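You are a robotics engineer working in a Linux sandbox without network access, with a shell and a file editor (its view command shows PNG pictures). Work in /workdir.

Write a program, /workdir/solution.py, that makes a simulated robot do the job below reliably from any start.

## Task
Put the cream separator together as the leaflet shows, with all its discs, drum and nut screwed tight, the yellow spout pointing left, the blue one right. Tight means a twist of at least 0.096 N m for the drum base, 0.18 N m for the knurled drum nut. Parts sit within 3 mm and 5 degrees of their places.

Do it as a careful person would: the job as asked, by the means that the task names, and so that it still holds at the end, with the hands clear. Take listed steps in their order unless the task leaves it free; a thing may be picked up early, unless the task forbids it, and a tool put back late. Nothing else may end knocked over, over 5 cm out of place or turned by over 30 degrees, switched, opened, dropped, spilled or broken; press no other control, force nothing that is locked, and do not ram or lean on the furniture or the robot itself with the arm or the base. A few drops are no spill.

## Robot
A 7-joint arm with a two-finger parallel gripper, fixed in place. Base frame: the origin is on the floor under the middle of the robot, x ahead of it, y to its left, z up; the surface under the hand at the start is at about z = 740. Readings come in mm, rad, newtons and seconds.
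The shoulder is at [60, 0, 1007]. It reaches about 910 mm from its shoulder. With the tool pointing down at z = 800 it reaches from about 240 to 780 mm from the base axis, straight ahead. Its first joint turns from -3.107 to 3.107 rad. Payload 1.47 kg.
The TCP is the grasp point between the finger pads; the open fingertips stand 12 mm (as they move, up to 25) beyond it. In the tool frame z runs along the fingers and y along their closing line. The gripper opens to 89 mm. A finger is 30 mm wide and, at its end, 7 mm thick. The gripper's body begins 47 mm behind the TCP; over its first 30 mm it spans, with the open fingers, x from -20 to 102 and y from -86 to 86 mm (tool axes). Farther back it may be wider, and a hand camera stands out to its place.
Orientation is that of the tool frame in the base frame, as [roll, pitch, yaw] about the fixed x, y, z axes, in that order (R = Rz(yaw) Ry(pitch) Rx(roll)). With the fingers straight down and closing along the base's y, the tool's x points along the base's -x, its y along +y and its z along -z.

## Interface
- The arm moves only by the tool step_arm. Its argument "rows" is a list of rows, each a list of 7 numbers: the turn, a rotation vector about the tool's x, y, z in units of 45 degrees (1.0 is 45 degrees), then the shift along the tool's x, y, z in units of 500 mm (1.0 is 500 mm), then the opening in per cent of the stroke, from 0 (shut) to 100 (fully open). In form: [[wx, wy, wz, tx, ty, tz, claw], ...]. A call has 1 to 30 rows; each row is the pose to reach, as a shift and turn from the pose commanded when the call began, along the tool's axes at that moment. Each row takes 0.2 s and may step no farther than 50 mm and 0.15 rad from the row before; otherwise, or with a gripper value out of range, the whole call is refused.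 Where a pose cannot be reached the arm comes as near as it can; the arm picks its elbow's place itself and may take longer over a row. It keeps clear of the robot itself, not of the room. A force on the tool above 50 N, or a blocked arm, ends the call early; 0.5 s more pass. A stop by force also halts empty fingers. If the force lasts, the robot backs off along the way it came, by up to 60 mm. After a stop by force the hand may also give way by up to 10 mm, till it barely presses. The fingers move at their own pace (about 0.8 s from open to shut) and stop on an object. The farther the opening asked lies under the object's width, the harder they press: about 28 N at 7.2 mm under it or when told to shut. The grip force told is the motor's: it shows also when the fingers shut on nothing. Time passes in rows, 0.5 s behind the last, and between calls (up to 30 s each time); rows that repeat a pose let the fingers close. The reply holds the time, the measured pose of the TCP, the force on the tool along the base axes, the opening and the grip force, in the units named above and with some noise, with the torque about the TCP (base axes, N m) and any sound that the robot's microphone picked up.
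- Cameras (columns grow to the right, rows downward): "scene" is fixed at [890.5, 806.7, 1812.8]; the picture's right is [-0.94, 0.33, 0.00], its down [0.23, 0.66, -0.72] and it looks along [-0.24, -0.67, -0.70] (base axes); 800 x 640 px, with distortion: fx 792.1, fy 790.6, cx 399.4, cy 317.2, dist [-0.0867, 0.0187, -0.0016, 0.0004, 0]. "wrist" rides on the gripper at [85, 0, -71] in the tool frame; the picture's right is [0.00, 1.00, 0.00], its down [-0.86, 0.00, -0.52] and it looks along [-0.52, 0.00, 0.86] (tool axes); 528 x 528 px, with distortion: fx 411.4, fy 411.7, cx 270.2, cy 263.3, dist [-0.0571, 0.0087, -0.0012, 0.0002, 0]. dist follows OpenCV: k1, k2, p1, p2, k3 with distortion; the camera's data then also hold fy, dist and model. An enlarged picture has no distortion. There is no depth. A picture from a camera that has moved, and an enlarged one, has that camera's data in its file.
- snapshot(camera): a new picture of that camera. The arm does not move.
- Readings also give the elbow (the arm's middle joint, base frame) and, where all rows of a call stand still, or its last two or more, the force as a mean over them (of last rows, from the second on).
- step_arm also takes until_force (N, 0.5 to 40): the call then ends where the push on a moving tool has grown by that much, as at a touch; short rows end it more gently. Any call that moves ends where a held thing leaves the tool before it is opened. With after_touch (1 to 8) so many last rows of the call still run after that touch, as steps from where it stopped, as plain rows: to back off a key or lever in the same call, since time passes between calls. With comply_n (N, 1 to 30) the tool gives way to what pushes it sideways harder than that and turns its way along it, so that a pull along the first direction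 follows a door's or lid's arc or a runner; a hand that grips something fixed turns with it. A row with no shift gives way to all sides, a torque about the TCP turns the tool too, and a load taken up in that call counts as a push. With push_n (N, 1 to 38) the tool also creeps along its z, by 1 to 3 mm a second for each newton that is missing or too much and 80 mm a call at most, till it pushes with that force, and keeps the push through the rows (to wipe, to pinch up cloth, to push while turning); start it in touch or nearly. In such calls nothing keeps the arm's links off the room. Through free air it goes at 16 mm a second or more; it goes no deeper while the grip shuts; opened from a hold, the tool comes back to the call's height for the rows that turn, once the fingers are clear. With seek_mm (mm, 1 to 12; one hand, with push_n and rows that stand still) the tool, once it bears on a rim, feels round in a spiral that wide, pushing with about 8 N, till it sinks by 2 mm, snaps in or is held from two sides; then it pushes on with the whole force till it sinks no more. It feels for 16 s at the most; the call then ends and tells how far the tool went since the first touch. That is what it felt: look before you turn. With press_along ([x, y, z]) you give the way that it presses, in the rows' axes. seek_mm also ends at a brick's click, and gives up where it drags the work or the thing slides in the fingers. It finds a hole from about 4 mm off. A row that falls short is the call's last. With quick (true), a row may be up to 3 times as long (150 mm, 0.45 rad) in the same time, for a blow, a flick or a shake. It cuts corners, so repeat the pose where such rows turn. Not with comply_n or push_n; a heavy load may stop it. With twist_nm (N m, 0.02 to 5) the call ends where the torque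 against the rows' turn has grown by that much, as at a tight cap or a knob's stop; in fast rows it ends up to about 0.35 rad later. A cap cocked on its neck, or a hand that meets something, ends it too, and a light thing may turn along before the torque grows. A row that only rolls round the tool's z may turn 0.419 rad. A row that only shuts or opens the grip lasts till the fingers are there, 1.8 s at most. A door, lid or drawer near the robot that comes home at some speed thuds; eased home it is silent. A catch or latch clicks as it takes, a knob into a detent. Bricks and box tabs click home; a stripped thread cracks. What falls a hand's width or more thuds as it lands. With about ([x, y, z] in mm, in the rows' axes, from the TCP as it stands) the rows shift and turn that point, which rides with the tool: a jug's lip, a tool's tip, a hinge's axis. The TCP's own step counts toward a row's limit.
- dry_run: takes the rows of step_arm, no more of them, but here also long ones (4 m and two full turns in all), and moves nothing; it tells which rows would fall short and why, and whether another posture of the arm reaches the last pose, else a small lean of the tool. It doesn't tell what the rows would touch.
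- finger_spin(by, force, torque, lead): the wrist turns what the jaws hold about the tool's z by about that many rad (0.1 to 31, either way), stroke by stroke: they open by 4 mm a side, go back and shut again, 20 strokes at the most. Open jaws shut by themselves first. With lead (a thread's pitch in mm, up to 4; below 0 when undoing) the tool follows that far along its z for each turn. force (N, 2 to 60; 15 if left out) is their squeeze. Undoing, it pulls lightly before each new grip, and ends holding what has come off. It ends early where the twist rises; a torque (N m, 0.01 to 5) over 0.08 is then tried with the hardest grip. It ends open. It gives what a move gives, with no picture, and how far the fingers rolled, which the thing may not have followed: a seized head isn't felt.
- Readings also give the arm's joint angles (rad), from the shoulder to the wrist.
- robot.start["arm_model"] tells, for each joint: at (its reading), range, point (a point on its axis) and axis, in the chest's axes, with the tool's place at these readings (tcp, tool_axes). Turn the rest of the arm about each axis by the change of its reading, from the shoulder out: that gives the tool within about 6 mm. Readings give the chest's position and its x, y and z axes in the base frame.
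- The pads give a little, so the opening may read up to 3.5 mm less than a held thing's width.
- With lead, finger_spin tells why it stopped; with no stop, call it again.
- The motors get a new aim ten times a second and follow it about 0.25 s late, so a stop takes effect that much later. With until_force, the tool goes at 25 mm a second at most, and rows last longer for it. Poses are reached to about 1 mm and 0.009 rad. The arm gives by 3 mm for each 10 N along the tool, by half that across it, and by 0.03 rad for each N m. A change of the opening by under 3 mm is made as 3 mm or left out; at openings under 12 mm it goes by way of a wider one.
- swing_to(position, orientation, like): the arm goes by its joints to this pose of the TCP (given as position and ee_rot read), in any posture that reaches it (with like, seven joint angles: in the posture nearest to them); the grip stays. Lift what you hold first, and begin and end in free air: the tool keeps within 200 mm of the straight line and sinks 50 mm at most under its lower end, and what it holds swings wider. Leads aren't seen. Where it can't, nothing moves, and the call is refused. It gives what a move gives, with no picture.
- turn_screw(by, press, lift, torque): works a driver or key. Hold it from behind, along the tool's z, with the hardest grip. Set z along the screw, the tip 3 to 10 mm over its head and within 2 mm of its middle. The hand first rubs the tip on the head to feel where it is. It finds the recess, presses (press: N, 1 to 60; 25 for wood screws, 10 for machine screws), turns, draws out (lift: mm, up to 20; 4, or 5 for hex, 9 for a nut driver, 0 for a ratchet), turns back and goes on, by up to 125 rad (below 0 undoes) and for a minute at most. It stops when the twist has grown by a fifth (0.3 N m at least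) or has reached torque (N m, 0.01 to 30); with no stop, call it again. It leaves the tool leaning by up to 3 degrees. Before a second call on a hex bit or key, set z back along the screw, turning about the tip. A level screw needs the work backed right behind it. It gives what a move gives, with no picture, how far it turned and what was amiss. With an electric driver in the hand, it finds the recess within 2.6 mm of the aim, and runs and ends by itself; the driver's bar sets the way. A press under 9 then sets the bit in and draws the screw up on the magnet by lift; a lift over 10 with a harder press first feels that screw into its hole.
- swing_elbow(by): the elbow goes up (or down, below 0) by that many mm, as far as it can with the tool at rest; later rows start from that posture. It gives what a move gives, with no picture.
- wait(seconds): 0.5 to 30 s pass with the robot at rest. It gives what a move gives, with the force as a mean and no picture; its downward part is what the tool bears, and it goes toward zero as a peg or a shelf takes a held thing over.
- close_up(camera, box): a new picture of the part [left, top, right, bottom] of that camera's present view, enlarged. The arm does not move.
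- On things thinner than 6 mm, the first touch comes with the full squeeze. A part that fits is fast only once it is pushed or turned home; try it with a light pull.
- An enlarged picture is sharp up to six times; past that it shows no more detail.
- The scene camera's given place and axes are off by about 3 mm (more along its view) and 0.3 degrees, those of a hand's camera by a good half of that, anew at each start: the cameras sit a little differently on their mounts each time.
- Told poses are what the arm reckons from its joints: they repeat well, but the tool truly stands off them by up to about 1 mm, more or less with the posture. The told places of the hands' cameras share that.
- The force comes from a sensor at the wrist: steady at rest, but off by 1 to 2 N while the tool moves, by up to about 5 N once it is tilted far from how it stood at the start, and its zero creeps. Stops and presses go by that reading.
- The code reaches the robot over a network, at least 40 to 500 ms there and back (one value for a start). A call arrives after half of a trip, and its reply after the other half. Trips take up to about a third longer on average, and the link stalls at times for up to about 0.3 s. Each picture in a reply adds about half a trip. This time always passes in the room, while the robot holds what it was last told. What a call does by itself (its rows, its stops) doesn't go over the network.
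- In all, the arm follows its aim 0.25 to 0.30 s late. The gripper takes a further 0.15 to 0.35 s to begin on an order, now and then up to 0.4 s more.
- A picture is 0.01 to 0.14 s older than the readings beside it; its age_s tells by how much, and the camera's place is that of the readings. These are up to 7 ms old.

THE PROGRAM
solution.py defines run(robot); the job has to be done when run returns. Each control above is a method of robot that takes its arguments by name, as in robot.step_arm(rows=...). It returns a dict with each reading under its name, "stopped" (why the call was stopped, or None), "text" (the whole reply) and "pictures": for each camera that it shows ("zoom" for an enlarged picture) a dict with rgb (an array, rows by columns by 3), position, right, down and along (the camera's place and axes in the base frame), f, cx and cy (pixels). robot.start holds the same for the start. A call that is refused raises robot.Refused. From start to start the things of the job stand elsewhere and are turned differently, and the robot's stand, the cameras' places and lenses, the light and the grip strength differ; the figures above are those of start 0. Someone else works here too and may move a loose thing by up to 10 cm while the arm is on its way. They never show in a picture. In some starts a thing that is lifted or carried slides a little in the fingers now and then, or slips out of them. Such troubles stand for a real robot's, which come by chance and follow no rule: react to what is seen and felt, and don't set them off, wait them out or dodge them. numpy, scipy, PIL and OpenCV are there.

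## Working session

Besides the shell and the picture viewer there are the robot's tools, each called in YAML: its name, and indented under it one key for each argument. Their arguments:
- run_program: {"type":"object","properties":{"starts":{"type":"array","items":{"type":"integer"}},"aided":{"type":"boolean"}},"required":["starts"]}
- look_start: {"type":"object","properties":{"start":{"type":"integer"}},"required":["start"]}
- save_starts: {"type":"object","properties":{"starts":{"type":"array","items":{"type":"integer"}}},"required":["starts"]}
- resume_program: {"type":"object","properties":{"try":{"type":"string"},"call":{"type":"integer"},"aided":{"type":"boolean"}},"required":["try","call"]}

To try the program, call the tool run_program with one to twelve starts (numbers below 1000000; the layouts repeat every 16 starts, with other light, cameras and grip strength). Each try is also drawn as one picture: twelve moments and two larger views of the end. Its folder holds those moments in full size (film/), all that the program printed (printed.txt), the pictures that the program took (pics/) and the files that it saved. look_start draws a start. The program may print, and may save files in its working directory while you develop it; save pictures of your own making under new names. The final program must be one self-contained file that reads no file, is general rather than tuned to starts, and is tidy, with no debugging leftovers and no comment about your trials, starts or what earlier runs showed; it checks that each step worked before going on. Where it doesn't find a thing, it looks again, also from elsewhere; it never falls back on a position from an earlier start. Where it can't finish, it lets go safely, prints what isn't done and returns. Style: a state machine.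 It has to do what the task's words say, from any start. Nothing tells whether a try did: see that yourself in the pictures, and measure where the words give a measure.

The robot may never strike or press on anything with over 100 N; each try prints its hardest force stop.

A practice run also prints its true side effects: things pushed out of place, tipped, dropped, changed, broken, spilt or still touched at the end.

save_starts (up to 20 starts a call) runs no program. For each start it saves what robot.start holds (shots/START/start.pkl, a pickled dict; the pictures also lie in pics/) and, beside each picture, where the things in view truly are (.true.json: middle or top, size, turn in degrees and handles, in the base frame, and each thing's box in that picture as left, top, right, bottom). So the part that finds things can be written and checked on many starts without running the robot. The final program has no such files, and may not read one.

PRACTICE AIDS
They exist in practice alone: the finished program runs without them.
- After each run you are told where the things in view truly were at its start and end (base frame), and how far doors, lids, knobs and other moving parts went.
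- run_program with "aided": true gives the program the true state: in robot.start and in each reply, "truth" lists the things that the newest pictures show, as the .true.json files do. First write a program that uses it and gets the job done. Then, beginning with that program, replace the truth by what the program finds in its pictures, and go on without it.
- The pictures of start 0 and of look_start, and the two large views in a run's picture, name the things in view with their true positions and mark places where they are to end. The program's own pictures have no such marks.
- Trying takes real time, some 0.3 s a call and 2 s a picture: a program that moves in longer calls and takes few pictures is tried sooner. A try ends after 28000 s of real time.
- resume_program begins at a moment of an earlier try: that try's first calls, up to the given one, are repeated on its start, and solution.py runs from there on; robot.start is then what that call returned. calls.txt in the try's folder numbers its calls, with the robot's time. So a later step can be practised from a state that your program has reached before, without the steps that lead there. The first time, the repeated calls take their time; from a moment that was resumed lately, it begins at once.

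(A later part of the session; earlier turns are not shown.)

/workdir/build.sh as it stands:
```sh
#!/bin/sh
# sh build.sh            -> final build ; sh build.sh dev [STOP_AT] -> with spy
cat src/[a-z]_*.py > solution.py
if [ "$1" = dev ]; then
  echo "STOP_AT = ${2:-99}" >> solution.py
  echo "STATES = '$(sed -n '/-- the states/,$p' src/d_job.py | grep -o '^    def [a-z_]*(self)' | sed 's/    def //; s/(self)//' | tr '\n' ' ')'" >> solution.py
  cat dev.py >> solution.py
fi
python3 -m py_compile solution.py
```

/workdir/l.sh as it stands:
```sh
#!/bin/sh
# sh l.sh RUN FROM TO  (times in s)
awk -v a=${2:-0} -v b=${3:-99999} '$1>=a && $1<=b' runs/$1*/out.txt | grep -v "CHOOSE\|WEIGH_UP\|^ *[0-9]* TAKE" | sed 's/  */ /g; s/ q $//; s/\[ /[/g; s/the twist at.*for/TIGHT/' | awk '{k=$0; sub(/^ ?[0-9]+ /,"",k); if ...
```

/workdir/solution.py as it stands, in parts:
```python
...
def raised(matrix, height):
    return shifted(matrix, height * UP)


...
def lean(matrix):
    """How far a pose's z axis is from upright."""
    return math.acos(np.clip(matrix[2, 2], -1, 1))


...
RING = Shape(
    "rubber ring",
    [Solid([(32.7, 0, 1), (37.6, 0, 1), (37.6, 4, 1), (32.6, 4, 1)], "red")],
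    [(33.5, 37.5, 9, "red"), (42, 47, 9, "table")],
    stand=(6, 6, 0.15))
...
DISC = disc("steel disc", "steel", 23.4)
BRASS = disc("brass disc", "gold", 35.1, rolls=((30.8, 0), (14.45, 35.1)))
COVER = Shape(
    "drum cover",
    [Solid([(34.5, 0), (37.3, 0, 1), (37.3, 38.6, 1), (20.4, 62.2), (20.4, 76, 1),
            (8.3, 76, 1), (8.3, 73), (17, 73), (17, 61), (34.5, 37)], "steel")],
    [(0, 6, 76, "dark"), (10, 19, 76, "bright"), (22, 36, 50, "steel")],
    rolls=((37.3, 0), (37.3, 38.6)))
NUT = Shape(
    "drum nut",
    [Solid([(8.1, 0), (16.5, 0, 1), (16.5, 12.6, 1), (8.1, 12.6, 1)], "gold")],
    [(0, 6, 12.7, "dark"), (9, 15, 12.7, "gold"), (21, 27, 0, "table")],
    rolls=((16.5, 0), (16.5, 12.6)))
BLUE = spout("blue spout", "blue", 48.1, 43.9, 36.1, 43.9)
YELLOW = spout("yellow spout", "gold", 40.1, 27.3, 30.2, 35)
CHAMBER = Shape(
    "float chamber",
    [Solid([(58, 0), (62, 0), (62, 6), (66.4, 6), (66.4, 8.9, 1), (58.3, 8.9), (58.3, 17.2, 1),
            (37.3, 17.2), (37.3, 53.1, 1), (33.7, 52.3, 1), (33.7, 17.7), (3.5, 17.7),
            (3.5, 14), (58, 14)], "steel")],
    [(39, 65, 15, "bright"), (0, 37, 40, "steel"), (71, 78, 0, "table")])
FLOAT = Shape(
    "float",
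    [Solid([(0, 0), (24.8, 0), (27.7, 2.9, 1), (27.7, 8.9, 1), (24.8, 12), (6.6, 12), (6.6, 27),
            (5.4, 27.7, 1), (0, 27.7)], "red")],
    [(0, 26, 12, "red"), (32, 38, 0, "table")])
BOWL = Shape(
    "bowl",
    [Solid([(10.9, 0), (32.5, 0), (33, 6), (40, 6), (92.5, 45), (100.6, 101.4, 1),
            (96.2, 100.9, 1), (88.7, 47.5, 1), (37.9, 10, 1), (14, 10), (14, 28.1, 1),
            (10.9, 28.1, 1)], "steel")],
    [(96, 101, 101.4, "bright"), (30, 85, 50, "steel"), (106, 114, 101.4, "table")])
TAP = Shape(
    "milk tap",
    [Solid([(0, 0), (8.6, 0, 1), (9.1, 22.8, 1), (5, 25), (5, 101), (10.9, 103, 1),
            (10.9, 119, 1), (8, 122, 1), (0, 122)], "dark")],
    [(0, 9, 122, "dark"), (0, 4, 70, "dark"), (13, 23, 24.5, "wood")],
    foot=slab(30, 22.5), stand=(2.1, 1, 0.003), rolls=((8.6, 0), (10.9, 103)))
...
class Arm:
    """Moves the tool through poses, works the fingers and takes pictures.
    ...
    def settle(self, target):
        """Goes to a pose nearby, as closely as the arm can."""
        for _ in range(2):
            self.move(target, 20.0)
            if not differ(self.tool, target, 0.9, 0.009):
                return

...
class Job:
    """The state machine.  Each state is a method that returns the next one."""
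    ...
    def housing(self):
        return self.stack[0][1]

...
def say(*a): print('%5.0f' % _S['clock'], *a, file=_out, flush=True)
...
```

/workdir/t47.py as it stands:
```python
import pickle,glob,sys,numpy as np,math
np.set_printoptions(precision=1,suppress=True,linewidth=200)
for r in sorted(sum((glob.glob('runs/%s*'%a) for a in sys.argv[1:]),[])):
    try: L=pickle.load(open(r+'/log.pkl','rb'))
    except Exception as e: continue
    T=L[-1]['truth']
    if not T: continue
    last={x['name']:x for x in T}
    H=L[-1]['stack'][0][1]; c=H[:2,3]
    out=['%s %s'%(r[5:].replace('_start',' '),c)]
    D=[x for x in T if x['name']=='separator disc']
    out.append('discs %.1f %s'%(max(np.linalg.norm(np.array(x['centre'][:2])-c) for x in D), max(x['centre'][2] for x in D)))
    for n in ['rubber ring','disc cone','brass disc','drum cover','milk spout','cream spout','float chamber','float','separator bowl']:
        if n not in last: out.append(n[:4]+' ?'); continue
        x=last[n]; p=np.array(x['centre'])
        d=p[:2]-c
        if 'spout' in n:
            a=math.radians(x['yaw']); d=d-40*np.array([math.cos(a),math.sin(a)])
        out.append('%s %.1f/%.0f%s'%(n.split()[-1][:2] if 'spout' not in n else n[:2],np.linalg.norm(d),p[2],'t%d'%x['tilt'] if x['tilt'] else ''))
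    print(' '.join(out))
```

```bash
cd /workdir && sh l.sh 032_start67 1000 1500 150 | head -120
```

```text
 1033 spin [548.1, 39.9, 948.8] 15.708 None 50.5
 1071 spin [548.2, 39.7, 947.3] 4.171 TIGHT 50.5
 1072 grip (50,) 50.5
 1074 CHECK drum nut #596
 1078 fit #600 housing s0.84 v0.62 d[0. 0.1 -177.6] lean 0.0 rot 0.0 
 1078 stack shift [0. 0.1 0.6]
 1078 fit #600 nut s0.94 v1.00 d[0.5 0.2 0.6] lean 0.0 rot 0.0 
 1078 fit #600 nut s0.94 v1.00 d[0.6 0.2 0.7] lean 0.2 rot 0.2 
 1078 APPROACH blue spout #600
 1078 plan r 501 swivel -0.21 tilt 0.00
 1084 fit #605 spout s0.95 v0.93 d[-1.5 0.4 1.8] lean 0.1 rot 0.2 
 1088 fit #609 spout s0.92 v0.59 d[-0.1 -0.4 -0.2] lean 0.0 rot 0.1 
 1091 lower free z -0.3 F [-0.5 -0.2 -0.1]
 1092 fit #613 spout s0.89 v0.40 d[-0.5 0.1 -0.6] lean 0.2 rot 0.1 
 1094 grip (0.0,) 5.1
 1097 fit #617 spout s0.89 v0.39 d[-0.8 0.4 -0.9] lean 0.3 rot 0.3 
 1097 PUT_ON blue spout #617
 1099 !! Setback stopped in row 7: the held thing left the tool; the commanded pose is now the measured one
 1099 RECOVER blue spout #619 q [-0.3 0.1 -0.3 2. 0. 1.1 0.2]
 1102 !! Setback it is not in the fingers
 1102 RECOVER blue spout #622 q [-0.3 0.1 -0.3 1.9 0. 1.1 0.2]
 1104 grip (14,) 14.0
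 1105 SEARCH blue spout #624
 1114 stock 6 of 6
 1114 APPROACH blue spout #632
 1114 plan r 498 swivel -0.22 tilt 0.00
 1121 fit #637 spout s0.96 v0.94 d[-0.6 -0.4 -0.3] lean 0.1 rot 0.0 
 1124 fit #641 spout s0.92 v0.60 d[-0.1 -0.2 -0.8] lean 0.1 rot 0.1 
 1128 lower free z 0.4 F [-0.4 -0.4 0. ]
 1128 fit #645 spout s0.90 v0.40 d[-0.4 0.5 -0.8] lean 0.1 rot 0.1 
 1130 grip (0.0,) 5.1
 1133 fit #649 spout s0.89 v0.40 d[-1. 0.5 -1. ] lean 0.3 rot 0.4 
 1133 PUT_ON blue spout #649
 1139 fit #653 spout s0.88 v0.40 d[-0. 0. -0.1] lean 0.3 rot 0.1 
 1139 fit #653 housing s0.66 v0.46 d[0.3 -0.5 0.5] lean 0.0 rot 0.0 
 1139 fit #653 housing s0.67 v0.46 d[-0.1 -0.1 0.6] lean 0.0 rot 0.0 
 1139 stack shift [0.4 -0.6 0.6]
 1144 lower free z 117.3 F [-0.3 -0.8 -1. ]
 1148 lower TOUCH z 104.4 F [0.2 -0.7 0.4]
 1150 grip (14,) 14.0
 1152 CHECK blue spout #660
 1157 fit #664 housing s0.82 v0.37 d[0.8 -0.1 -104.4] lean 0.0 rot 90.0 
 1157 stack shift [0.8 -0.1 0.9]
 1157 fit #664 spout s0.91 v0.90 d[1.2 -0.8 0.4] lean 0.1 rot 0.6 
 1157 fit #664 spout s0.91 v0.90 d[0.9 -0.8 0.2] lean 0.2 rot 0.6 
 1157 APPROACH yellow spout #664
 1157 plan r 648 swivel -0.46 tilt 0.01
 1163 fit #669 spout s0.96 v0.94 d[-1.6 0.1 1.2] lean 0.2 rot 0.3 
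 1167 fit #673 spout s0.91 v0.70 d[-0.3 -0.2 -0.3] lean 0.1 rot 0.1 
 1170 lower free z -0.4 F [-0.1 -0.4 -0.2]
 1171 fit #677 spout s0.91 v0.49 d[-0. 0.3 -0.4] lean 0.1 rot 0.2 
 1173 grip (0.0,) 5.1
 1176 fit #681 spout s0.93 v0.43 d[-0.8 0.8 -0.7] lean 0.4 rot 0.7 
 1176 PUT_ON yellow spout #681
 1186 fit #686 spout s0.93 v0.43 d[-0.1 -0. -0. ] lean 0.1 rot 0.1 
 1186 fit #686 spout s0.64 v0.29 d[1.2 -0.2 0.5] lean 0.0 rot 0.0 true [-0.2 -40.5 -0.8] tilt 0
 1186 fit #686 spout s0.79 v0.28 d[-0.2 -0.1 -0.1] lean 0.0 rot 0.0 true [-0.7 -40.1 -0.2] tilt 0
 1186 stack shift [1.8 -0.6 -0.1]
 1190 lower free z 158.6 F [-0.1 -0.3 -0.8]
 1194 lower TOUCH z 146.3 F [-0.3 -0.2 0.4]
 1196 grip (16,) 15.9
 1198 CHECK yellow spout #693
 1204 fit #697 spout s0.81 v0.11 d[0.4 -0.1 -41. ] lean 0.0 rot 180.0 true [-0.3 -40.6 -0.8] tilt 0
 1204 fit #697 spout s0.78 v0.08 d[-1. 0.6 -41.4] lean 0.0 rot 180.0 true [1.1 -41.3 -0.4] tilt 0
 1204 stack shift [0. -0. 0.]
 1204 fit #697 spout s0.94 v0.89 d[-1.1 0.4 0.5] lean 0.1 rot 0.9 
 1204 fit #697 spout s0.94 v0.89 d[-0.9 0.6 0.8] lean 0.1 rot 0.9 
 1204 APPROACH float chamber #697
 1204 plan r 607 swivel 0.11 tilt 0.00
 1211 fit #702 chamber s0.73 v1.00 d[-1.1 0.7 1. ] lean 0.1 rot 0.1 true [0.6 -0.2 0.5] tilt 0
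 1215 fit #706 chamber s0.77 v1.00 d[-0. -0.1 -0.2] lean 0.1 rot 0.1 true [0.6 -0.1 0.7] tilt 0
 1218 lower free z 0.2 F [-0.2 -0.3 -0.3]
 1219 fit #710 chamber s0.75 v0.98 d[-0. 0.2 -0.2] lean 0.1 rot 0.0 true [0.6 -0.2 1. ] tilt 0
 1221 grip (0.0,) 74.8
 1224 fit #714 chamber s0.77 v0.86 d[-0.1 0.2 -0.2] lean 0.1 rot 0.0 true [0.4 -0.7 1. ] tilt 0
 1224 PUT_ON float chamber #714
 1231 fit #718 chamber s0.76 v0.86 d[0.2 -0.1 -0.3] lean 0.3 rot 0.2 true [0.6 -0.1 0.6] tilt 0
 1231 fit #718 spout s0.72 v0.16 d[-0.1 -0.3 0.1] lean 0.0 rot 0.0 true [0.1 40.6 0.1] tilt 0
 1231 fit #718 spout s0.93 v0.13 d[0.1 -0.2 0.9] lean 0.0 rot 0.0 true [1. 39.5 -0.7] tilt 0
 1231 stack shift [-0. 0. 0.]
 1234 lower free z 194.1 F [0. -0.1 -1. ]
 1238 lower TOUCH z 180.8 F [0.1 -0.3 0. ]
 1240 grip (89.0,) 88.8
 1242 CHECK float chamber #726
 1247 fit #730 spout s0.98 v0.06 d[-0.4 0.4 -34.5] lean 0.0 rot 90.0 true [0.4 39.9 0.2] tilt 0
 1247 stack shift [-0. 0. -0.]
 1247 fit #730 chamber s0.77 v1.00 d[0. 0.1 0. ] lean 0.1 rot 0.1 true [0. 0.2 0.2] tilt 0
 1247 fit #730 chamber s0.77 v1.00 d[0. -0. 0.1] lean 0.1 rot 0.1 true [-0. 0.3 0.1] tilt 0
 1247 APPROACH float #730
 1247 plan r 422 swivel 0.00 tilt 0.00
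 1254 fit #735 float s0.80 v1.00 d[-0.6 0.5 1.1] lean 0.1 rot 0.1 true [0.6 -0.2 0.3] tilt 0
 1254 fit #735 float s0.79 v1.00 d[-0.6 0.5 1.1] lean 0.1 rot 0.1 true [0.7 -0.2 0.3] tilt 0
 1257 fit #739 float s0.85 v0.88 d[0.6 -0.2 -0.1] lean 0.1 rot 0.0 true [0.1 -0. 0.4] tilt 0
 1260 lower free z -0.7 F [-0.1 -0.6 -0.1]
 1261 fit #743 float s0.89 v0.80 d[-0.1 0.1 -0.2] lean 0.1 rot 0.1 true [0.2 -0.2 0.6] tilt 0
 1263 grip (0.0,) 12.7
 1266 fit #747 float s0.91 v0.74 d[-0.2 0.2 -0.3] lean 0.4 rot 0.3 true [0.3 0.5 1.2] tilt 0
 1266 PUT_ON float #747
 1273 fit #751 float s0.86 v0.74 d[0.2 0. -0.2] lean 1.0 rot 0.7 true [0.4 0. 1.1] tilt 1
 1273 fit #751 chamber s0.71 v0.81 d[-0.2 -0.1 -0.4] lean 0.0 rot 0.0 true [0.2 0.4 0.6] tilt 0
 1273 stack shift [-0.2 -0.1 -0.4]
 1277 lower free z 211.8 F [-0.1 -0.4 -0.2]
 1281 lower TOUCH z 198.3 F [0.3 -0.6 0.3]
 1282 grip (24,) 23.5
 1284 CHECK float #758
 1288 fit #762 chamber s0.83 v1.00 d[0.4 0. -17.6] lean 0.0 rot 0.0 true [-0.4 0.3 0.4] tilt 0
 1288 stack shift [0.4 0. -0.2]
 1288 fit #762 float s0.76 v1.00 d[-0.6 0. 0.1] lean 0.1 rot 0.1 true [-0.4 0.3 0.4] tilt 0
 1288 fit #762 float s0.76 v1.00 d[-0.7 0. 0.4] lean 1.3 rot 1.3 true [-0.6 0.3 0.2] tilt 0
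 1288 APPROACH bowl #762
 1288 plan r 712 swivel 0.50 tilt 0.00
 1295 fit #767 bowl s0.79 v0.64 d[-1.6 -1.7 -0.2] lean 0.0 rot 0.3 true [0.5 0.5 0.6] tilt 0
 1295 fit #767 bowl s0.79 v0.64 d[-1.6 -1.7 -0.2] lean 0.1 rot 0.2 true [0.5 0.6 0.6] tilt 0
 1298 fit #771 bowl s0.82 v0.62 d[-0.2 -0.2 -0.2] lean 0.0 rot 0.1 true [0.6 0.6 0.7] tilt 0
 1301 lower free z -0.6 F [-0.2 -0.6 -0.3]
 1302 fit #775 bowl s0.77 v0.55 d[0.2 0. 0.1] lean 0.0 rot 0.0 true [0.5 0.6 0.6] tilt 0
 1304 grip (0.0,) 5.1
 1307 fit #779 bowl s0.09 v0.50 d[0.2 -0.3 -0.1] lean 0.5 rot 0.4 true [-3.9 5.5 -21. ] tilt 7
 1307 fit #779 bowl s0.18 v0.58 d[-6.8 -16.6 -6.2] lean 10.9 rot 11.1 true [-1.3 13.7 -14.1] tilt 7
 1307 SET_DOWN bowl #779
```

```bash
cd /workdir && cat > slider.py <<'EOF'


# ---- DEV: grips taken too high, to practise what follows a slide
_rng = None; _done = set(); _take = Job.take; _grip = Arm.grip
def _high_grip(arm, opening):
    up = _S.pop('up', 0)
    if up: arm.settle(raised(arm.goal, up))
    _grip(arm, opening)
Arm.grip = _high_grip
def _high_take(self):
    global _rng
    if _rng is None: _rng = np.random.default_rng(int(abs(self.housing[:2, 3]).sum() * 100))
    step = self.step
    if step.shape in (DISC, RING) or len(self.steps) in _done or lean(self.place) > 1: return _take(self)
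    _done.add(len(self.steps))
    up = _S['up'] = _rng.uniform(3, 5.5) if step.shape in (NUT, BRASS, FLOAT) else _rng.uniform(4, 9)
    late = _rng.random() < 0.5
    say('   HIGH by %.1f' % up, 'late' if late else 'early')
    try: nxt = _take(self)
    finally: _S.pop('up', 0)
    self.hold = raised(self.hold, -up)
    return self.put_on if late else nxt
Job.take = _high_take
EOF
sh build.sh dev && cat slider.py >> solution.py && python3 -m py_compile solution.py && echo ok
```

```text
ok
```

run_program:
  starts: [67,5,1,7]
  aided: true

```text
start 67: the program ran to its end; ended at 1402 s after 831 calls; force stops 0; side effects: none; picture: runs/033_start67/film.png
truly, at the start (base frame, mm): rubber ring middle [390.0, -117.0, 752.0], turned -90.0 degrees; disc cone middle [380.0, 132.0, 773.0], turned 163.0 degrees; separator disc middle [333.0, 317.0, 752.0], turned 163.0 degrees; separator disc middle [332.0, 402.0, 752.0], turned 91.0 degrees; separator disc middle [376.0, 507.0, 752.0], turned 18.0 degrees; separator disc middle [499.0, 167.0, 752.0], turned -121.0 degrees; separator disc middle [435.0, 306.0, 752.0], turned 37.0 degrees; separator disc middle [500.0, 500.0, 752.0], turned 17.0 degrees; separator disc middle [553.0, 267.0, 752.0], turned -97.0 degrees; brass disc middle [540.0, 384.0, 758.0], turned -93.0 degrees; drum cover middle [688.0, 80.0, 778.0], turned 163.0 degrees; milk spout middle [536.0, -246.0, 764.0], turned -87.0 degrees; cream spout middle [707.0, -234.0, 760.0], turned -92.0 degrees; float chamber middle [440.0, -473.0, 767.0], turned -163.0 degrees; float middle [357.0, -299.0, 754.0], turned -100.0 degrees; separator bowl middle [753.0, 320.0, 791.0], turned 43.0 degrees
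truly, at the end (base frame, mm): milk spout middle [550.0, 0.0, 869.0], turned -90.0 degrees; cream spout middle [548.0, 80.0, 907.0], turned 90.0 degrees; float chamber middle [548.0, 40.0, 948.0], turned -118.0 degrees; separator bowl middle [548.0, 39.0, 1019.0], turned 41.0 degrees; milk tap middle [548.0, 40.0, 1036.0], turned -60.0 degrees
drum base: stopped in row 6: the held thing left the tool; the commanded pose is now the measured one
drum base: it is not in the fingers
steel disc: it does not sit in its place
The separator is put together.

start 5: the program ran to its end; ended at 1294 s after 724 calls; force stops 0; side effects: none; picture: runs/033_start5/film.png
truly, at the start (base frame, mm): rubber ring middle [298.0, -161.0, 748.0], turned -104.0 degrees; disc cone middle [339.0, -1.0, 773.0], turned 112.0 degrees; separator disc middle [286.0, 237.0, 752.0], turned -96.0 degrees; separator disc middle [286.0, 365.0, 752.0], turned 80.0 degrees; separator disc middle [353.0, 508.0, 752.0], turned 173.0 degrees; separator disc middle [429.0, 278.0, 752.0], turned -115.0 degrees; separator disc middle [386.0, 379.0, 752.0], turned -131.0 degrees; separator disc middle [520.0, 472.0, 752.0], turned -125.0 degrees; separator disc middle [542.0, 251.0, 752.0], turned 123.0 degrees; brass disc middle [533.0, 361.0, 758.0], turned -104.0 degrees; drum cover middle [501.0, 142.0, 778.0], turned -92.0 degrees; milk spout middle [483.0, -239.0, 764.0], turned -79.0 degrees; cream spout middle [650.0, -235.0, 760.0], turned -89.0 degrees; float chamber middle [419.0, -453.0, 767.0], turned -179.0 degrees; float middle [298.0, -374.0, 754.0], turned 174.0 degrees; separator bowl middle [746.0, 253.0, 791.0], turned 65.0 degrees
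truly, at the end (base frame, mm): milk spout middle [498.0, -50.0, 869.0], turned -91.0 degrees; cream spout middle [498.0, 30.0, 907.0], turned 90.0 degrees; float chamber middle [498.0, -10.0, 948.0], turned -134.0 degrees; separator bowl middle [499.0, -10.0, 1019.0], turned 34.0 degrees; milk tap middle [499.0, -9.0, 1036.0], turned -45.0 degrees
yellow spout: stopped in row 6: the held thing left the tool; the commanded pose is now the measured one
yellow spout: it is not in the fingers
The separator is put together.

start 1: the program ran to its end; ended at 1311 s after 705 calls; force stops 0; side effects: none; picture: runs/033_start1/film.png
truly, at the start (base frame, mm): rubber ring middle [434.0, -336.0, 742.0], turned -125.0 degrees; disc cone middle [411.0, -51.0, 773.0], turned -145.0 degrees; separator disc middle [404.0, 158.0, 752.0], turned 126.0 degrees; separator disc middle [394.0, 264.0, 752.0], turned 68.0 degrees; separator disc middle [425.0, 409.0, 752.0], turned -179.0 degrees; separator disc middle [537.0, 161.0, 752.0], turned -92.0 degrees; separator disc middle [533.0, 268.0, 752.0], turned -76.0 degrees; separator disc middle [553.0, 412.0, 752.0], turned 146.0 degrees; separator disc middle [521.0, 33.0, 752.0], turned -114.0 degrees; brass disc middle [632.0, 221.0, 758.0], turned -173.0 degrees; drum cover middle [453.0, -154.0, 778.0], turned -92.0 degrees; milk spout middle [596.0, -335.0, 764.0], turned -100.0 degrees; cream spout middle [775.0, -336.0, 760.0], turned -96.0 degrees; float chamber middle [393.0, -581.0, 767.0], turned 108.0 degrees; float middle [540.0, -625.0, 754.0], turned 88.0 degrees; separator bowl middle [728.0, 60.0, 791.0], turned 1.0 degrees
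truly, at the end (base frame, mm): milk spout middle [598.0, -150.0, 869.0], turned -90.0 degrees; cream spout middle [598.0, -71.0, 907.0], turned 90.0 degrees; float chamber middle [598.0, -110.0, 948.0], turned 153.0 degrees; separator bowl middle [598.0, -111.0, 1019.0], turned -12.0 degrees; milk tap middle [598.0, -111.0, 1036.0], turned -60.0 degrees
The separator is put together.

start 7: the program ran to its end; ended at 1301 s after 705 calls; force stops 0; side effects: none; picture: runs/033_start7/film.png
truly, at the start (base frame, mm): rubber ring middle [370.0, -116.0, 752.0], turned -92.0 degrees; disc cone middle [378.0, 90.0, 773.0], turned -90.0 degrees; separator disc middle [343.0, 268.0, 752.0], turned -88.0 degrees; separator disc middle [325.0, 370.0, 752.0], turned 23.0 degrees; separator disc middle [349.0, 502.0, 752.0], turned -95.0 degrees; separator disc middle [455.0, 284.0, 752.0], turned -87.0 degrees; separator disc middle [442.0, 414.0, 752.0], turned 165.0 degrees; separator disc middle [605.0, 580.0, 752.0], turned 34.0 degrees; separator disc middle [563.0, 182.0, 752.0], turned -163.0 degrees; brass disc middle [557.0, 403.0, 758.0], turned 167.0 degrees; drum cover middle [353.0, -5.0, 778.0], turned 153.0 degrees; milk spout middle [529.0, -179.0, 764.0], turned -108.0 degrees; cream spout middle [729.0, -121.0, 760.0], turned 101.0 degrees; float chamber middle [361.0, -508.0, 767.0], turned 86.0 degrees; float middle [393.0, -351.0, 754.0], turned -86.0 degrees; separator bowl middle [762.0, 289.0, 791.0], turned 73.0 degrees
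truly, at the end (base frame, mm): milk spout middle [548.0, 0.0, 869.0], turned -90.0 degrees; cream spout middle [548.0, 80.0, 907.0], turned 90.0 degrees; float chamber middle [548.0, 40.0, 948.0], turned 146.0 degrees; separator bowl middle [548.0, 40.0, 1019.0], turned 72.0 degrees; milk tap middle [548.0, 40.0, 1036.0], turned -61.0 degrees
The separator is put together.
```

```bash
cd /workdir && python3 t47.py 033; for s in 67 5 1 7; do echo == $s; grep -A14 "HIGH" runs/033_start$s/out.txt | grep "HIGH\|fit.*d\[\|SET_DOWN\|!!" | sed 's/  */ /g' | awk '/HIGH/{print; c=0; next} {c++; if (c>=3 && c<=4) print}' | cut -c1-120 | head -40; done
```

```text
033 1 [ 597.4 -110.8] discs 1.0 886.0 ri 1.0/840 co 1.0/878 di 1.0/896 co 1.0/880 mi 1.0/869 cr 0.6/907 ch 1.0/948 fl 1.0/953 bo 0.6/1019
033 5 [498.1  -9.4] discs 1.9 886.0 ri 0.6/840 co 1.6/878 di 0.6/896 co 0.6/880 mi 0.8/869 cr 0.6/907 ch 0.6/948 fl 1.6/953 bo 1.1/1019
033 67 [548.   39.6] discs 1.1 886.0 ri 0.4/840 co 0.4/878 di 0.4/896 co 0.4/880 mi 2.1/869 cr 0.4/907 ch 0.4/948 fl 0.4/953 bo 0.6/1019
033 7 [548.   39.7] discs 1.2 886.0 ri 0.3/840 co 0.3/878 di 0.7/896 co 0.3/880 mi 0.3/869 cr 0.3/907 ch 0.3/948 fl 0.3/953 bo 0.3/1019
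== 67
 200 HIGH by 8.0 late
 209 fit #137 base s0.82 v1.00 d[-0.1 -0.2 -0.3] lean 0.0 rot 0.0 
 209 fit #137 base s0.82 v1.00 d[-0.1 -0.2 -0.3] lean 0.0 rot 0.0 
 442 HIGH by 8.4 late
 450 fit #253 cone s0.95 v1.00 d[ 0.1 0.2 -0.2] lean 0.3 rot 0.1 true [-0.5 0.6 1.1] tilt 0
 450 fit #253 cone s0.95 v1.00 d[ 0.1 0.2 -0.2] lean 0.3 rot 0.1 true [-0.5 0.6 1.1] tilt 0
 832 HIGH by 4.8 early
 841 fit #536 disc s0.90 v0.98 d[ 0.3 -0.1 0. ] lean 0.2 rot 0.1 true [-0.4 0.3 1.1] tilt 0
 841 fit #536 disc s0.90 v0.98 d[ 0.3 -0.1 0. ] lean 0.2 rot 0.1 true [-0.4 0.3 1.1] tilt 0
 880 HIGH by 4.9 early
 888 fit #572 cover s0.83 v1.00 d[ 0.3 -0. -0.1] lean 0.1 rot 0.0 true [ 0.3 -0.2 0.5] tilt 0
 888 fit #572 cover s0.83 v1.00 d[ 0.3 -0. -0.1] lean 0.1 rot 0.0 true [ 0.3 -0.2 0.5] tilt 0
 922 HIGH by 4.9 early
 930 fit #605 nut s0.92 v1.00 d[ 0.1 0. -0.1] lean 0.1 rot 0.1 
 930 fit #605 nut s0.92 v1.00 d[ 0.1 0. -0.1] lean 0.1 rot 0.1 
 1134 HIGH by 8.8 early
 1142 fit #644 spout s0.90 v0.40 d[-0.4 0.3 -0.4] lean 0.1 rot 0.1 
 1148 fit #649 spout s0.37 v0.40 d[ 1.1 -1.7 0.1] lean 0.3 rot 0.4 
 1179 HIGH by 4.4 early
 1187 fit #677 spout s0.92 v0.50 d[-0.4 0.6 -0.4] lean 0.2 rot 0.3 
 1193 fit #682 spout s0.53 v0.48 d[-0.2 3.3 -2.4] lean 1.3 rot 1.3 
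 1228 HIGH by 5.8 late
 1236 fit #711 chamber s0.75 v0.97 d[-0.1 -0.1 -0.1] lean 0.1 rot 0.0 true [0.7 0.1 0.9] tilt 0
 1236 fit #711 chamber s0.75 v0.97 d[-0.1 -0.1 -0.1] lean 0.1 rot 0.0 true [0.7 0.1 0.9] tilt 0
 1272 HIGH by 5.0 late
 1280 fit #744 float s0.91 v0.80 d[ 0.2 0.1 -0.5] lean 0.1 rot 0.0 true [0.2 0.1 0.8] tilt 0
 1280 fit #744 float s0.91 v0.80 d[ 0.2 0.1 -0.5] lean 0.1 rot 0.0 true [0.2 0.1 0.8] tilt 0
 1313 HIGH by 5.6 early
 1321 fit #774 bowl s0.76 v0.53 d[-0.4 0.2 -0.3] lean 0.2 rot 0.0 true [ 0.5 -0.2 1. ] tilt 0
 1328 fit #779 bowl s0.22 v0.42 d[ 0.5 -0.3 -0.3] lean 1.0 rot 0.9 true [ 1.4 -2.6 -5.3] tilt 0
 1358 HIGH by 8.9 early
 1366 fit #808 tap s0.76 v1.00 d[-0.1 -0.1 -0. ] lean 0.1 rot 0.1 
 1366 fit #808 tap s0.76 v1.00 d[-0.1 -0.1 -0. ] lean 0.1 rot 0.1 
== 5
 99 HIGH by 7.7 late
 108 fit #72 base s0.86 v1.00 d[ 0. 0.1 -0.4] lean 0.2 rot 0.0 
 108 fit #72 base s0.86 v1.00 d[ 0. 0.1 -0.4] lean 0.2 rot 0.0 
 315 HIGH by 7.9 late
 324 fit #158 cone s0.94 v0.99 d[-0.1 -0.1 -0.4] lean 0.4 rot 0.2 true [-0. 0.1 1.2] tilt 0
 324 fit #158 cone s0.94 v0.99 d[-0.1 -0.1 -0.4] lean 0.4 rot 0.2 true [-0. 0.1 1.2] tilt 0
 676 HIGH by 3.1 early
 685 fit #414 disc s0.89 v0.96 d[-0. 0. -0.1] lean 0.3 rot 0.1 true [ 0.8 -0.8 0.9] tilt 0
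 685 fit #414 disc s0.89 v0.96 d[-0. 0. -0.1] lean 0.3 rot 0.1 true [ 0.8 -0.8 0.9] tilt 0
 720 HIGH by 5.2 late
 728 fit #446 cover s0.86 v1.00 d[ 0.1 -0.3 -0.1] lean 0.1 rot 0.1 true [-0.3 -1.1 0.3] tilt 0
 728 fit #446 cover s0.86 v1.00 d[ 0.1 -0.3 -0.1] lean 0.1 rot 0.1 true [-0.3 -1.1 0.3] tilt 0
 764 HIGH by 4.5 late
 772 fit #477 nut s0.86 v1.00 d[ 0. -0. 0.2] lean 0.1 rot 0.1 
 772 fit #477 nut s0.86 v1.00 d[ 0. -0. 0.2] lean 0.1 rot 0.1 
 977 HIGH by 8.8 late
 985 fit #513 spout s0.89 v0.39 d[-0.3 0.1 -0.5] lean 0.0 rot 0.1 
 996 fit #520 spout s0.35 v0.38 d[ 0.4 -1. -0. ] lean 0.1 rot 0.8 
 1021 HIGH by 8.2 late
 1030 fit #544 spout s0.90 v0.50 d[-0.2 0.3 -0.5] lean 0.0 rot 0.2 
 1036 !! Setback stopped in row 6: the held thing left the tool; the commanded pose is now the measured one
 1109 HIGH by 6.4 late
 1117 fit #607 chamber s0.77 v0.96 d[-0.1 -0.1 -0.2] lean 0.1 rot 0.0 true [-1.2 -1. 0.7] tilt 0
 1117 fit #607 chamber s0.77 v0.96 d[-0.1 -0.1 -0.2] lean 0.1 rot 0.0 true [-1.2 -1. 0.7] tilt 0
 1152 HIGH by 5.5 early
 1161 fit #639 float s0.90 v0.81 d[ 0.1 -0. -0.3] lean 0.0 rot 0.0 true [-1.4 -0.1 0.5] tilt 0
 1161 fit #639 float s0.90 v0.81 d[ 0.1 -0. -0.3] lean 0.0 rot 0.0 true [-1.4 -0.1 0.5] tilt 0
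 1197 HIGH by 6.8 late
 1206 fit #671 bowl s0.79 v0.54 d[ 0. -0.2 -0.2] lean 0.1 rot 0.1 true [ 0.4 -0.7 0.1] tilt 0
 1218 fit #678 bowl s0.20 v0.49 d[ 0.1 0.1 -1. ] lean 0.6 rot 0.3 true [-0.8 1.2 -6.1] tilt 1
 1246 HIGH by 6.1 late
 1254 fit #703 tap s0.78 v1.00 d[ 0.4 -0.1 0.3] lean 0.2 rot 0.0 
 1254 fit #703 tap s0.78 v1.00 d[ 0.4 -0.1 0.3] lean 0.2 rot 0.0 
== 1
 101 HIGH by 5.0 late
 110 fit #74 base s0.89 v1.00 d[-0. -0.2 -0.4] lean 0.1 rot 0.1 
 110 fit #74 base s0.89 v1.00 d[-0. -0.2 -0.4] lean 0.1 rot 0.1 
 335 HIGH by 4.3 early
 344 fit #165 cone s0.95 v1.00 d[ 0.3 -0.1 0.1] lean 0.3 rot 0.1 true [1.1 0.3 1.6] tilt 0
 344 fit #165 cone s0.95 v1.00 d[ 0.3 -0.1 0.1] lean 0.3 rot 0.1 true [1.1 0.3 1.6] tilt 0
 705 HIGH by 4.2 late
 713 fit #420 disc s0.90 v0.97 d[-0.1 0.4 -0.1] lean 0.2 rot 0.1 true [-0.1 1.5 2.1] tilt 0
 713 fit #420 disc s0.90 v0.97 d[-0.1 0.5 -0.1] lean 0.2 rot 0.1 true [-0.1 1.5 2.1] tilt 0
 750 HIGH by 8.9 late
 758 fit #450 cover s0.79 v1.00 d[-0.2 0.2 -0.1] lean 0.1 rot 0.1 true [ 1.4 -0.2 1.1] tilt 0
 758 fit #450 cover s0.79 v1.00 d[-0.2 0.2 -0.1] lean 0.1 rot 0.1 true [ 1.4 -0.2 1.1] tilt 0
 796 HIGH by 5.1 early
 804 fit #480 nut s0.89 v1.00 d[ 0.3 -0.2 -0.1] lean 0.1 rot 0.0 
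 804 fit #480 nut s0.89 v1.00 d[ 0.3 -0.2 -0.1] lean 0.1 rot 0.0 
 1016 HIGH by 7.1 late
 1026 fit #521 spout s0.90 v0.40 d[-0. 0.1 -0.3] lean 0.1 rot 0.2 
 1038 fit #528 spout s0.37 v0.39 d[-1.4 1.3 -1.4] lean 0.7 rot 1.4 
 1063 HIGH by 6.4 early
 1072 fit #552 spout s0.90 v0.52 d[-0.2 0.2 -0.4] lean 0.1 rot 0.1 
 1078 fit #557 spout s0.43 v0.50 d[-0.2 1.6 -1.8] lean 1.8 rot 2.9 
 1116 HIGH by 6.2 early
 1126 fit #587 chamber s0.77 v0.96 d[ 0.1 0.2 -0.2] lean 0.2 rot 0.0 true [ 1.4 -0.3 1.6] tilt 0
 1126 fit #587 chamber s0.77 v0.96 d[ 0.1 0.2 -0.2] lean 0.2 rot 0.0 true [ 1.4 -0.3 1.6] tilt 0
 1165 HIGH by 3.3 late
 1174 fit #620 float s0.89 v0.58 d[ 0.2 0.2 -0.5] lean 0.1 rot 0.0 true [0.7 0.3 1.3] tilt 0
 1187 fit #627 float s0.88 v0.66 d[ 0.3 0.4 -2.6] lean 0.6 rot 0.6 true [-0.4 0.9 -0.6] tilt 0
 1209 HIGH by 6.7 early
 1218 fit #650 bowl s0.79 v0.54 d[-0.3 0.1 -0.4] lean 0.1 rot 0.1 true [1.3 1.2 1.5] tilt 0
 1225 fit #655 bowl s0.19 v0.44 d[ 1.1 0.3 -0.2] lean 1.2 rot 0.7 true [ 2.8 4. -5.8] tilt 0
 1261 HIGH by 8.0 late
 1270 fit #685 tap s0.81 v1.00 d[0.1 0.1 0.3] lean 0.3 rot 0.1 
 1270 fit #685 tap s0.81 v1.00 d[0.1 0.1 0.3] lean 0.3 rot 0.1 
== 7
 102 HIGH by 4.3 late
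 111 fit #72 base s0.90 v1.00 d[-0.3 0.1 -0.2] lean 0.1 rot 0.0 
 111 fit #72 base s0.90 v1.00 d[-0.3 0.1 -0.2] lean 0.1 rot 0.0 
 317 HIGH by 7.6 early
 326 fit #156 cone s0.96 v1.00 d[ 0.1 0.2 -0. ] lean 0.3 rot 0.1 true [-0. -0. 0.9] tilt 0
 326 fit #156 cone s0.96 v1.00 d[ 0.1 0.2 -0. ] lean 0.3 rot 0.1 true [-0. -0. 0.9] tilt 0
 702 HIGH by 4.0 early
 711 fit #415 disc s0.92 v0.96 d[-0.1 0.2 0.1] lean 0.1 rot 0.1 true [0.2 0.4 1. ] tilt 0
 711 fit #415 disc s0.92 v0.96 d[-0.1 0.2 0.1] lean 0.1 rot 0.1 true [0.2 0.4 1. ] tilt 0
 749 HIGH by 4.5 late
 758 fit #448 cover s0.84 v1.00 d[-0.1 0.2 0.1] lean 0.1 rot 0.1 true [-0.3 -0.7 0.3] tilt 0
 758 fit #448 cover s0.84 v1.00 d[-0.1 0.2 0.1] lean 0.1 rot 0.1 true [-0.3 -0.7 0.3] tilt 0
 794 HIGH by 3.4 early
 802 fit #478 nut s0.90 v1.00 d[ 0. 0.2 -0.1] lean 0.1 rot 0.1 
 802 fit #478 nut s0.90 v1.00 d[ 0. 0.2 -0.1] lean 0.1 rot 0.1 
 1011 HIGH by 6.3 early
 1020 fit #517 spout s0.91 v0.42 d[ 0.2 0.1 -0.6] lean 0.2 rot 0.1 
 1027 fit #522 spout s0.31 v0.40 d[-0.4 0.9 -0.3] lean 0.9 rot 1.0 
 1060 HIGH by 6.1 early
 1069 fit #550 spout s0.95 v0.52 d[-0.1 -0.2 -0.2] lean 0.3 rot 0.2 
 1076 fit #555 spout s0.45 v0.46 d[0.8 0.7 0.3] lean 1.9 rot 1.9 
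 1108 HIGH by 8.4 early
 1117 fit #583 chamber s0.83 v0.97 d[ 0.1 -0. 0. ] lean 0.2 rot 0.0 true [ 0.4 -0.2 0.6] tilt 0
 1117 fit #583 chamber s0.83 v0.97 d[ 0.1 -0. 0. ] lean 0.2 rot 0.0 true [ 0.4 -0.2 0.6] tilt 0
 1157 HIGH by 5.3 early
 1166 fit #617 float s0.92 v0.80 d[ 0.2 0.1 -0.2] lean 0.1 rot 0.0 true [ 0.1 -0.2 0.6] tilt 0
 1166 fit #617 float s0.92 v0.80 d[ 0.2 0.1 -0.2] lean 0.1 rot 0.0 true [ 0.1 -0.2 0.6] tilt 0
 1204 HIGH by 8.2 late
 1213 fit #650 bowl s0.79 v0.55 d[ 0.1 0.4 -0.3] lean 0.1 rot 0.1 true [ 0.3 -0.4 1.2] tilt 0
 1225 fit #657 bowl s0.18 v0.51 d[-0.1 -0.1 -0.2] lean 0.3 rot 0.2 true [ 0.6 -1.8 -7.9] tilt 0
 1253 HIGH by 6.8 early
 1261 fit #682 tap s0.75 v1.00 d[-0.3 0.2 0. ] lean 0.2 rot 0.0 
 1261 fit #682 tap s0.75 v1.00 d[-0.3 0.2 0. ] lean 0.2 rot 0.0 
```

```bash
cd /workdir && sh l.sh 033_start7 1200 1255 120; echo; sh l.sh 033_start5 760 975 120; for s in 67 5 1 7; do grep -c SET_DOWN runs/033_start$s/out.txt; done
```

```text
 1204 fit #642 bowl s0.78 v0.71 d[-0.9 -0.4 -0.8] lean 0.0 rot 0.2 true [0. 0.1 0.8] tilt 0
 1204 fit #642 bowl s0.77 v0.71 d[-0.9 -0.4 -0.8] lean 0.0 rot 0.2 true [0. 0.1 0.8] tilt 0
 1204 HIGH by 8.2 late
 1207 fit #646 bowl s0.79 v0.65 d[-0.5 0.1 -0.1] lean 0.1 rot 0.1 true [0.4 0. 0.9] tilt 0
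 1212 lower free z -1.1 F [-0.8 0.3 -0.7]
 1213 fit #650 bowl s0.79 v0.55 d[0.1 0.4 -0.3] lean 0.1 rot 0.1 true [0.3 -0.4 1.2] tilt 0
 1217 grip (0.0,) 6.1
 1219 PUT_ON bowl #653
 1225 fit #657 bowl s0.18 v0.51 d[-0.1 -0.1 -0.2] lean 0.3 rot 0.2 true [0.6 -1.8 -7.9] tilt 0
 1225 fit #657 bowl s0.87 v0.48 d[0.1 -2. -9.2] lean 0.4 rot 0.3 true [0.2 -0.2 1.1] tilt 0
 1225 fit #657 chamber s0.00 v0.00 d[0. 0. 0.] lean 0.0 rot 0.0 true [0. 0.3 0.2] tilt 0
 1225 stack shift [0. 0. 0.]
 1228 lower free z 241.1 F [-0.7 0.8 -3.5]
 1232 lower TOUCH z 227.1 F [-0.4 0.9 -2.5]
 1236 grip (24,) 23.9
 1238 CHECK bowl #665
 1245 fit #669 chamber s0.68 v0.18 d[-0.5 -1.1 -47. ] lean 0.0 rot 0.0 true [0.6 1.4 0.3] tilt 0
 1245 fit #669 chamber s0.61 v0.18 d[-0.9 -1.3 -46.8] lean 0.0 rot 0.0 true [0.9 1.6 0.1] tilt 0
 1245 stack shift [-0.5 -1.1 -0.1]
 1245 fit #669 bowl s0.85 v1.00 d[0.3 -0.1 -0.1] lean 0.1 rot 0.1 true [-0.3 0.5 0.3] tilt 0
 1245 fit #669 bowl s0.85 v1.00 d[0.2 -0.2 0. ] lean 0.2 rot 0.2 true [-0.3 0.6 0.1] tilt 0
 1245 APPROACH milk tap #669
 1245 plan r 674 swivel 0.12 tilt 0.00
 1253 fit #674 tap s0.82 v1.00 d[-0.4 0.8 0.1] lean 0.2 rot 0.1 
 1253 fit #674 tap s0.81 v1.00 d[-0.5 0.9 0. ] lean 0.2 rot 0.1 
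 1253 HIGH by 6.8 early

 764 fit #469 nut s0.94 v1.00 d[-1.8 0.4 0.8] lean 0.0 rot 0.0 
 764 fit #469 nut s0.93 v1.00 d[-1.8 0.4 0.8] lean 0.0 rot 0.0 
 764 HIGH by 4.5 late
 768 fit #473 nut s0.93 v1.00 d[0.5 -0.2 0.8] lean 0.0 rot 0.0 
 771 lower free z -0.1 F [0.1 -0.7 0.2]
 772 fit #477 nut s0.86 v1.00 d[0. -0. 0.2] lean 0.1 rot 0.1 
 776 grip (0.0,) 33.3
 778 PUT_ON drum nut #480
 784 fit #484 nut s0.20 v0.74 d[0.5 0.1 0.1] lean 1.2 rot 1.1 
 784 fit #484 nut s0.97 v0.80 d[0.5 0.2 -4.2] lean 0.6 rot 0.4 
 784 fit #484 housing s0.70 v0.72 d[-0.1 0.1 -0.1] lean 0.0 rot 0.0 
 784 stack shift [-0.1 0.1 -0.1]
 789 lower TOUCH z 187.4 F [0.2 -1. 0.5]
 789 SCREW drum nut #487
 791 grip (42.6,) 42.2
 859 spin [498.5, -9.4, 953.5] 18.326 None 50.6
 924 spin [498.3, -9.5, 949.3] 15.708 None 50.6
 963 spin [498.2, -9.4, 948.2] 4.154 TIGHT 50.6
 964 grip (50,) 50.6
 966 CHECK drum nut #496
 971 fit #500 housing s0.84 v0.65 d[-0.1 -0.1 -177.6] lean 0.0 rot 0.0 
 971 stack shift [-0.1 -0.1 0.6]
 971 fit #500 nut s0.90 v1.00 d[0.3 0.1 0.6] lean 0.0 rot 0.0 
 971 fit #500 nut s0.90 v1.00 d[0.4 0.1 0.7] lean 0.1 rot 0.1 
 971 APPROACH blue spout #500
 971 plan r 458 swivel -0.00 tilt -0.00
2
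0
0
0
```

```bash
cd /workdir && cat > putback.py <<'EOF'


# ---- DEV: every kind of part is taken and stood back; the last is given up while held
_ORDER = [BOWL, BLUE, CHAMBER, FLOAT, COVER, NUT, DISC, RING, TAP, YELLOW]
_choose = Job.choose; _started = []; _was = []
def _my_choose(self):
    if not _started:
        _started.append(1)
        self.steps.sort(key=lambda s: _ORDER.index(s.shape) if s.shape in _ORDER else 99)
    if _was:
        _was.clear(); shape = self.step.shape
        self.steps.sort(key=lambda s: s.shape is shape); self.setbacks = 0; self.failed_grips = []
    return _choose(self)
Job.choose = _my_choose
def _my_put_on(self):
    if self.step.shape is _ORDER[-1]: return self.give_up
    _was.append(1)
    return self.set_down
Job.put_on = _my_put_on
EOF
sh build.sh dev && cat putback.py >> solution.py && python3 -m py_compile solution.py && echo ok
```

```text
ok
```

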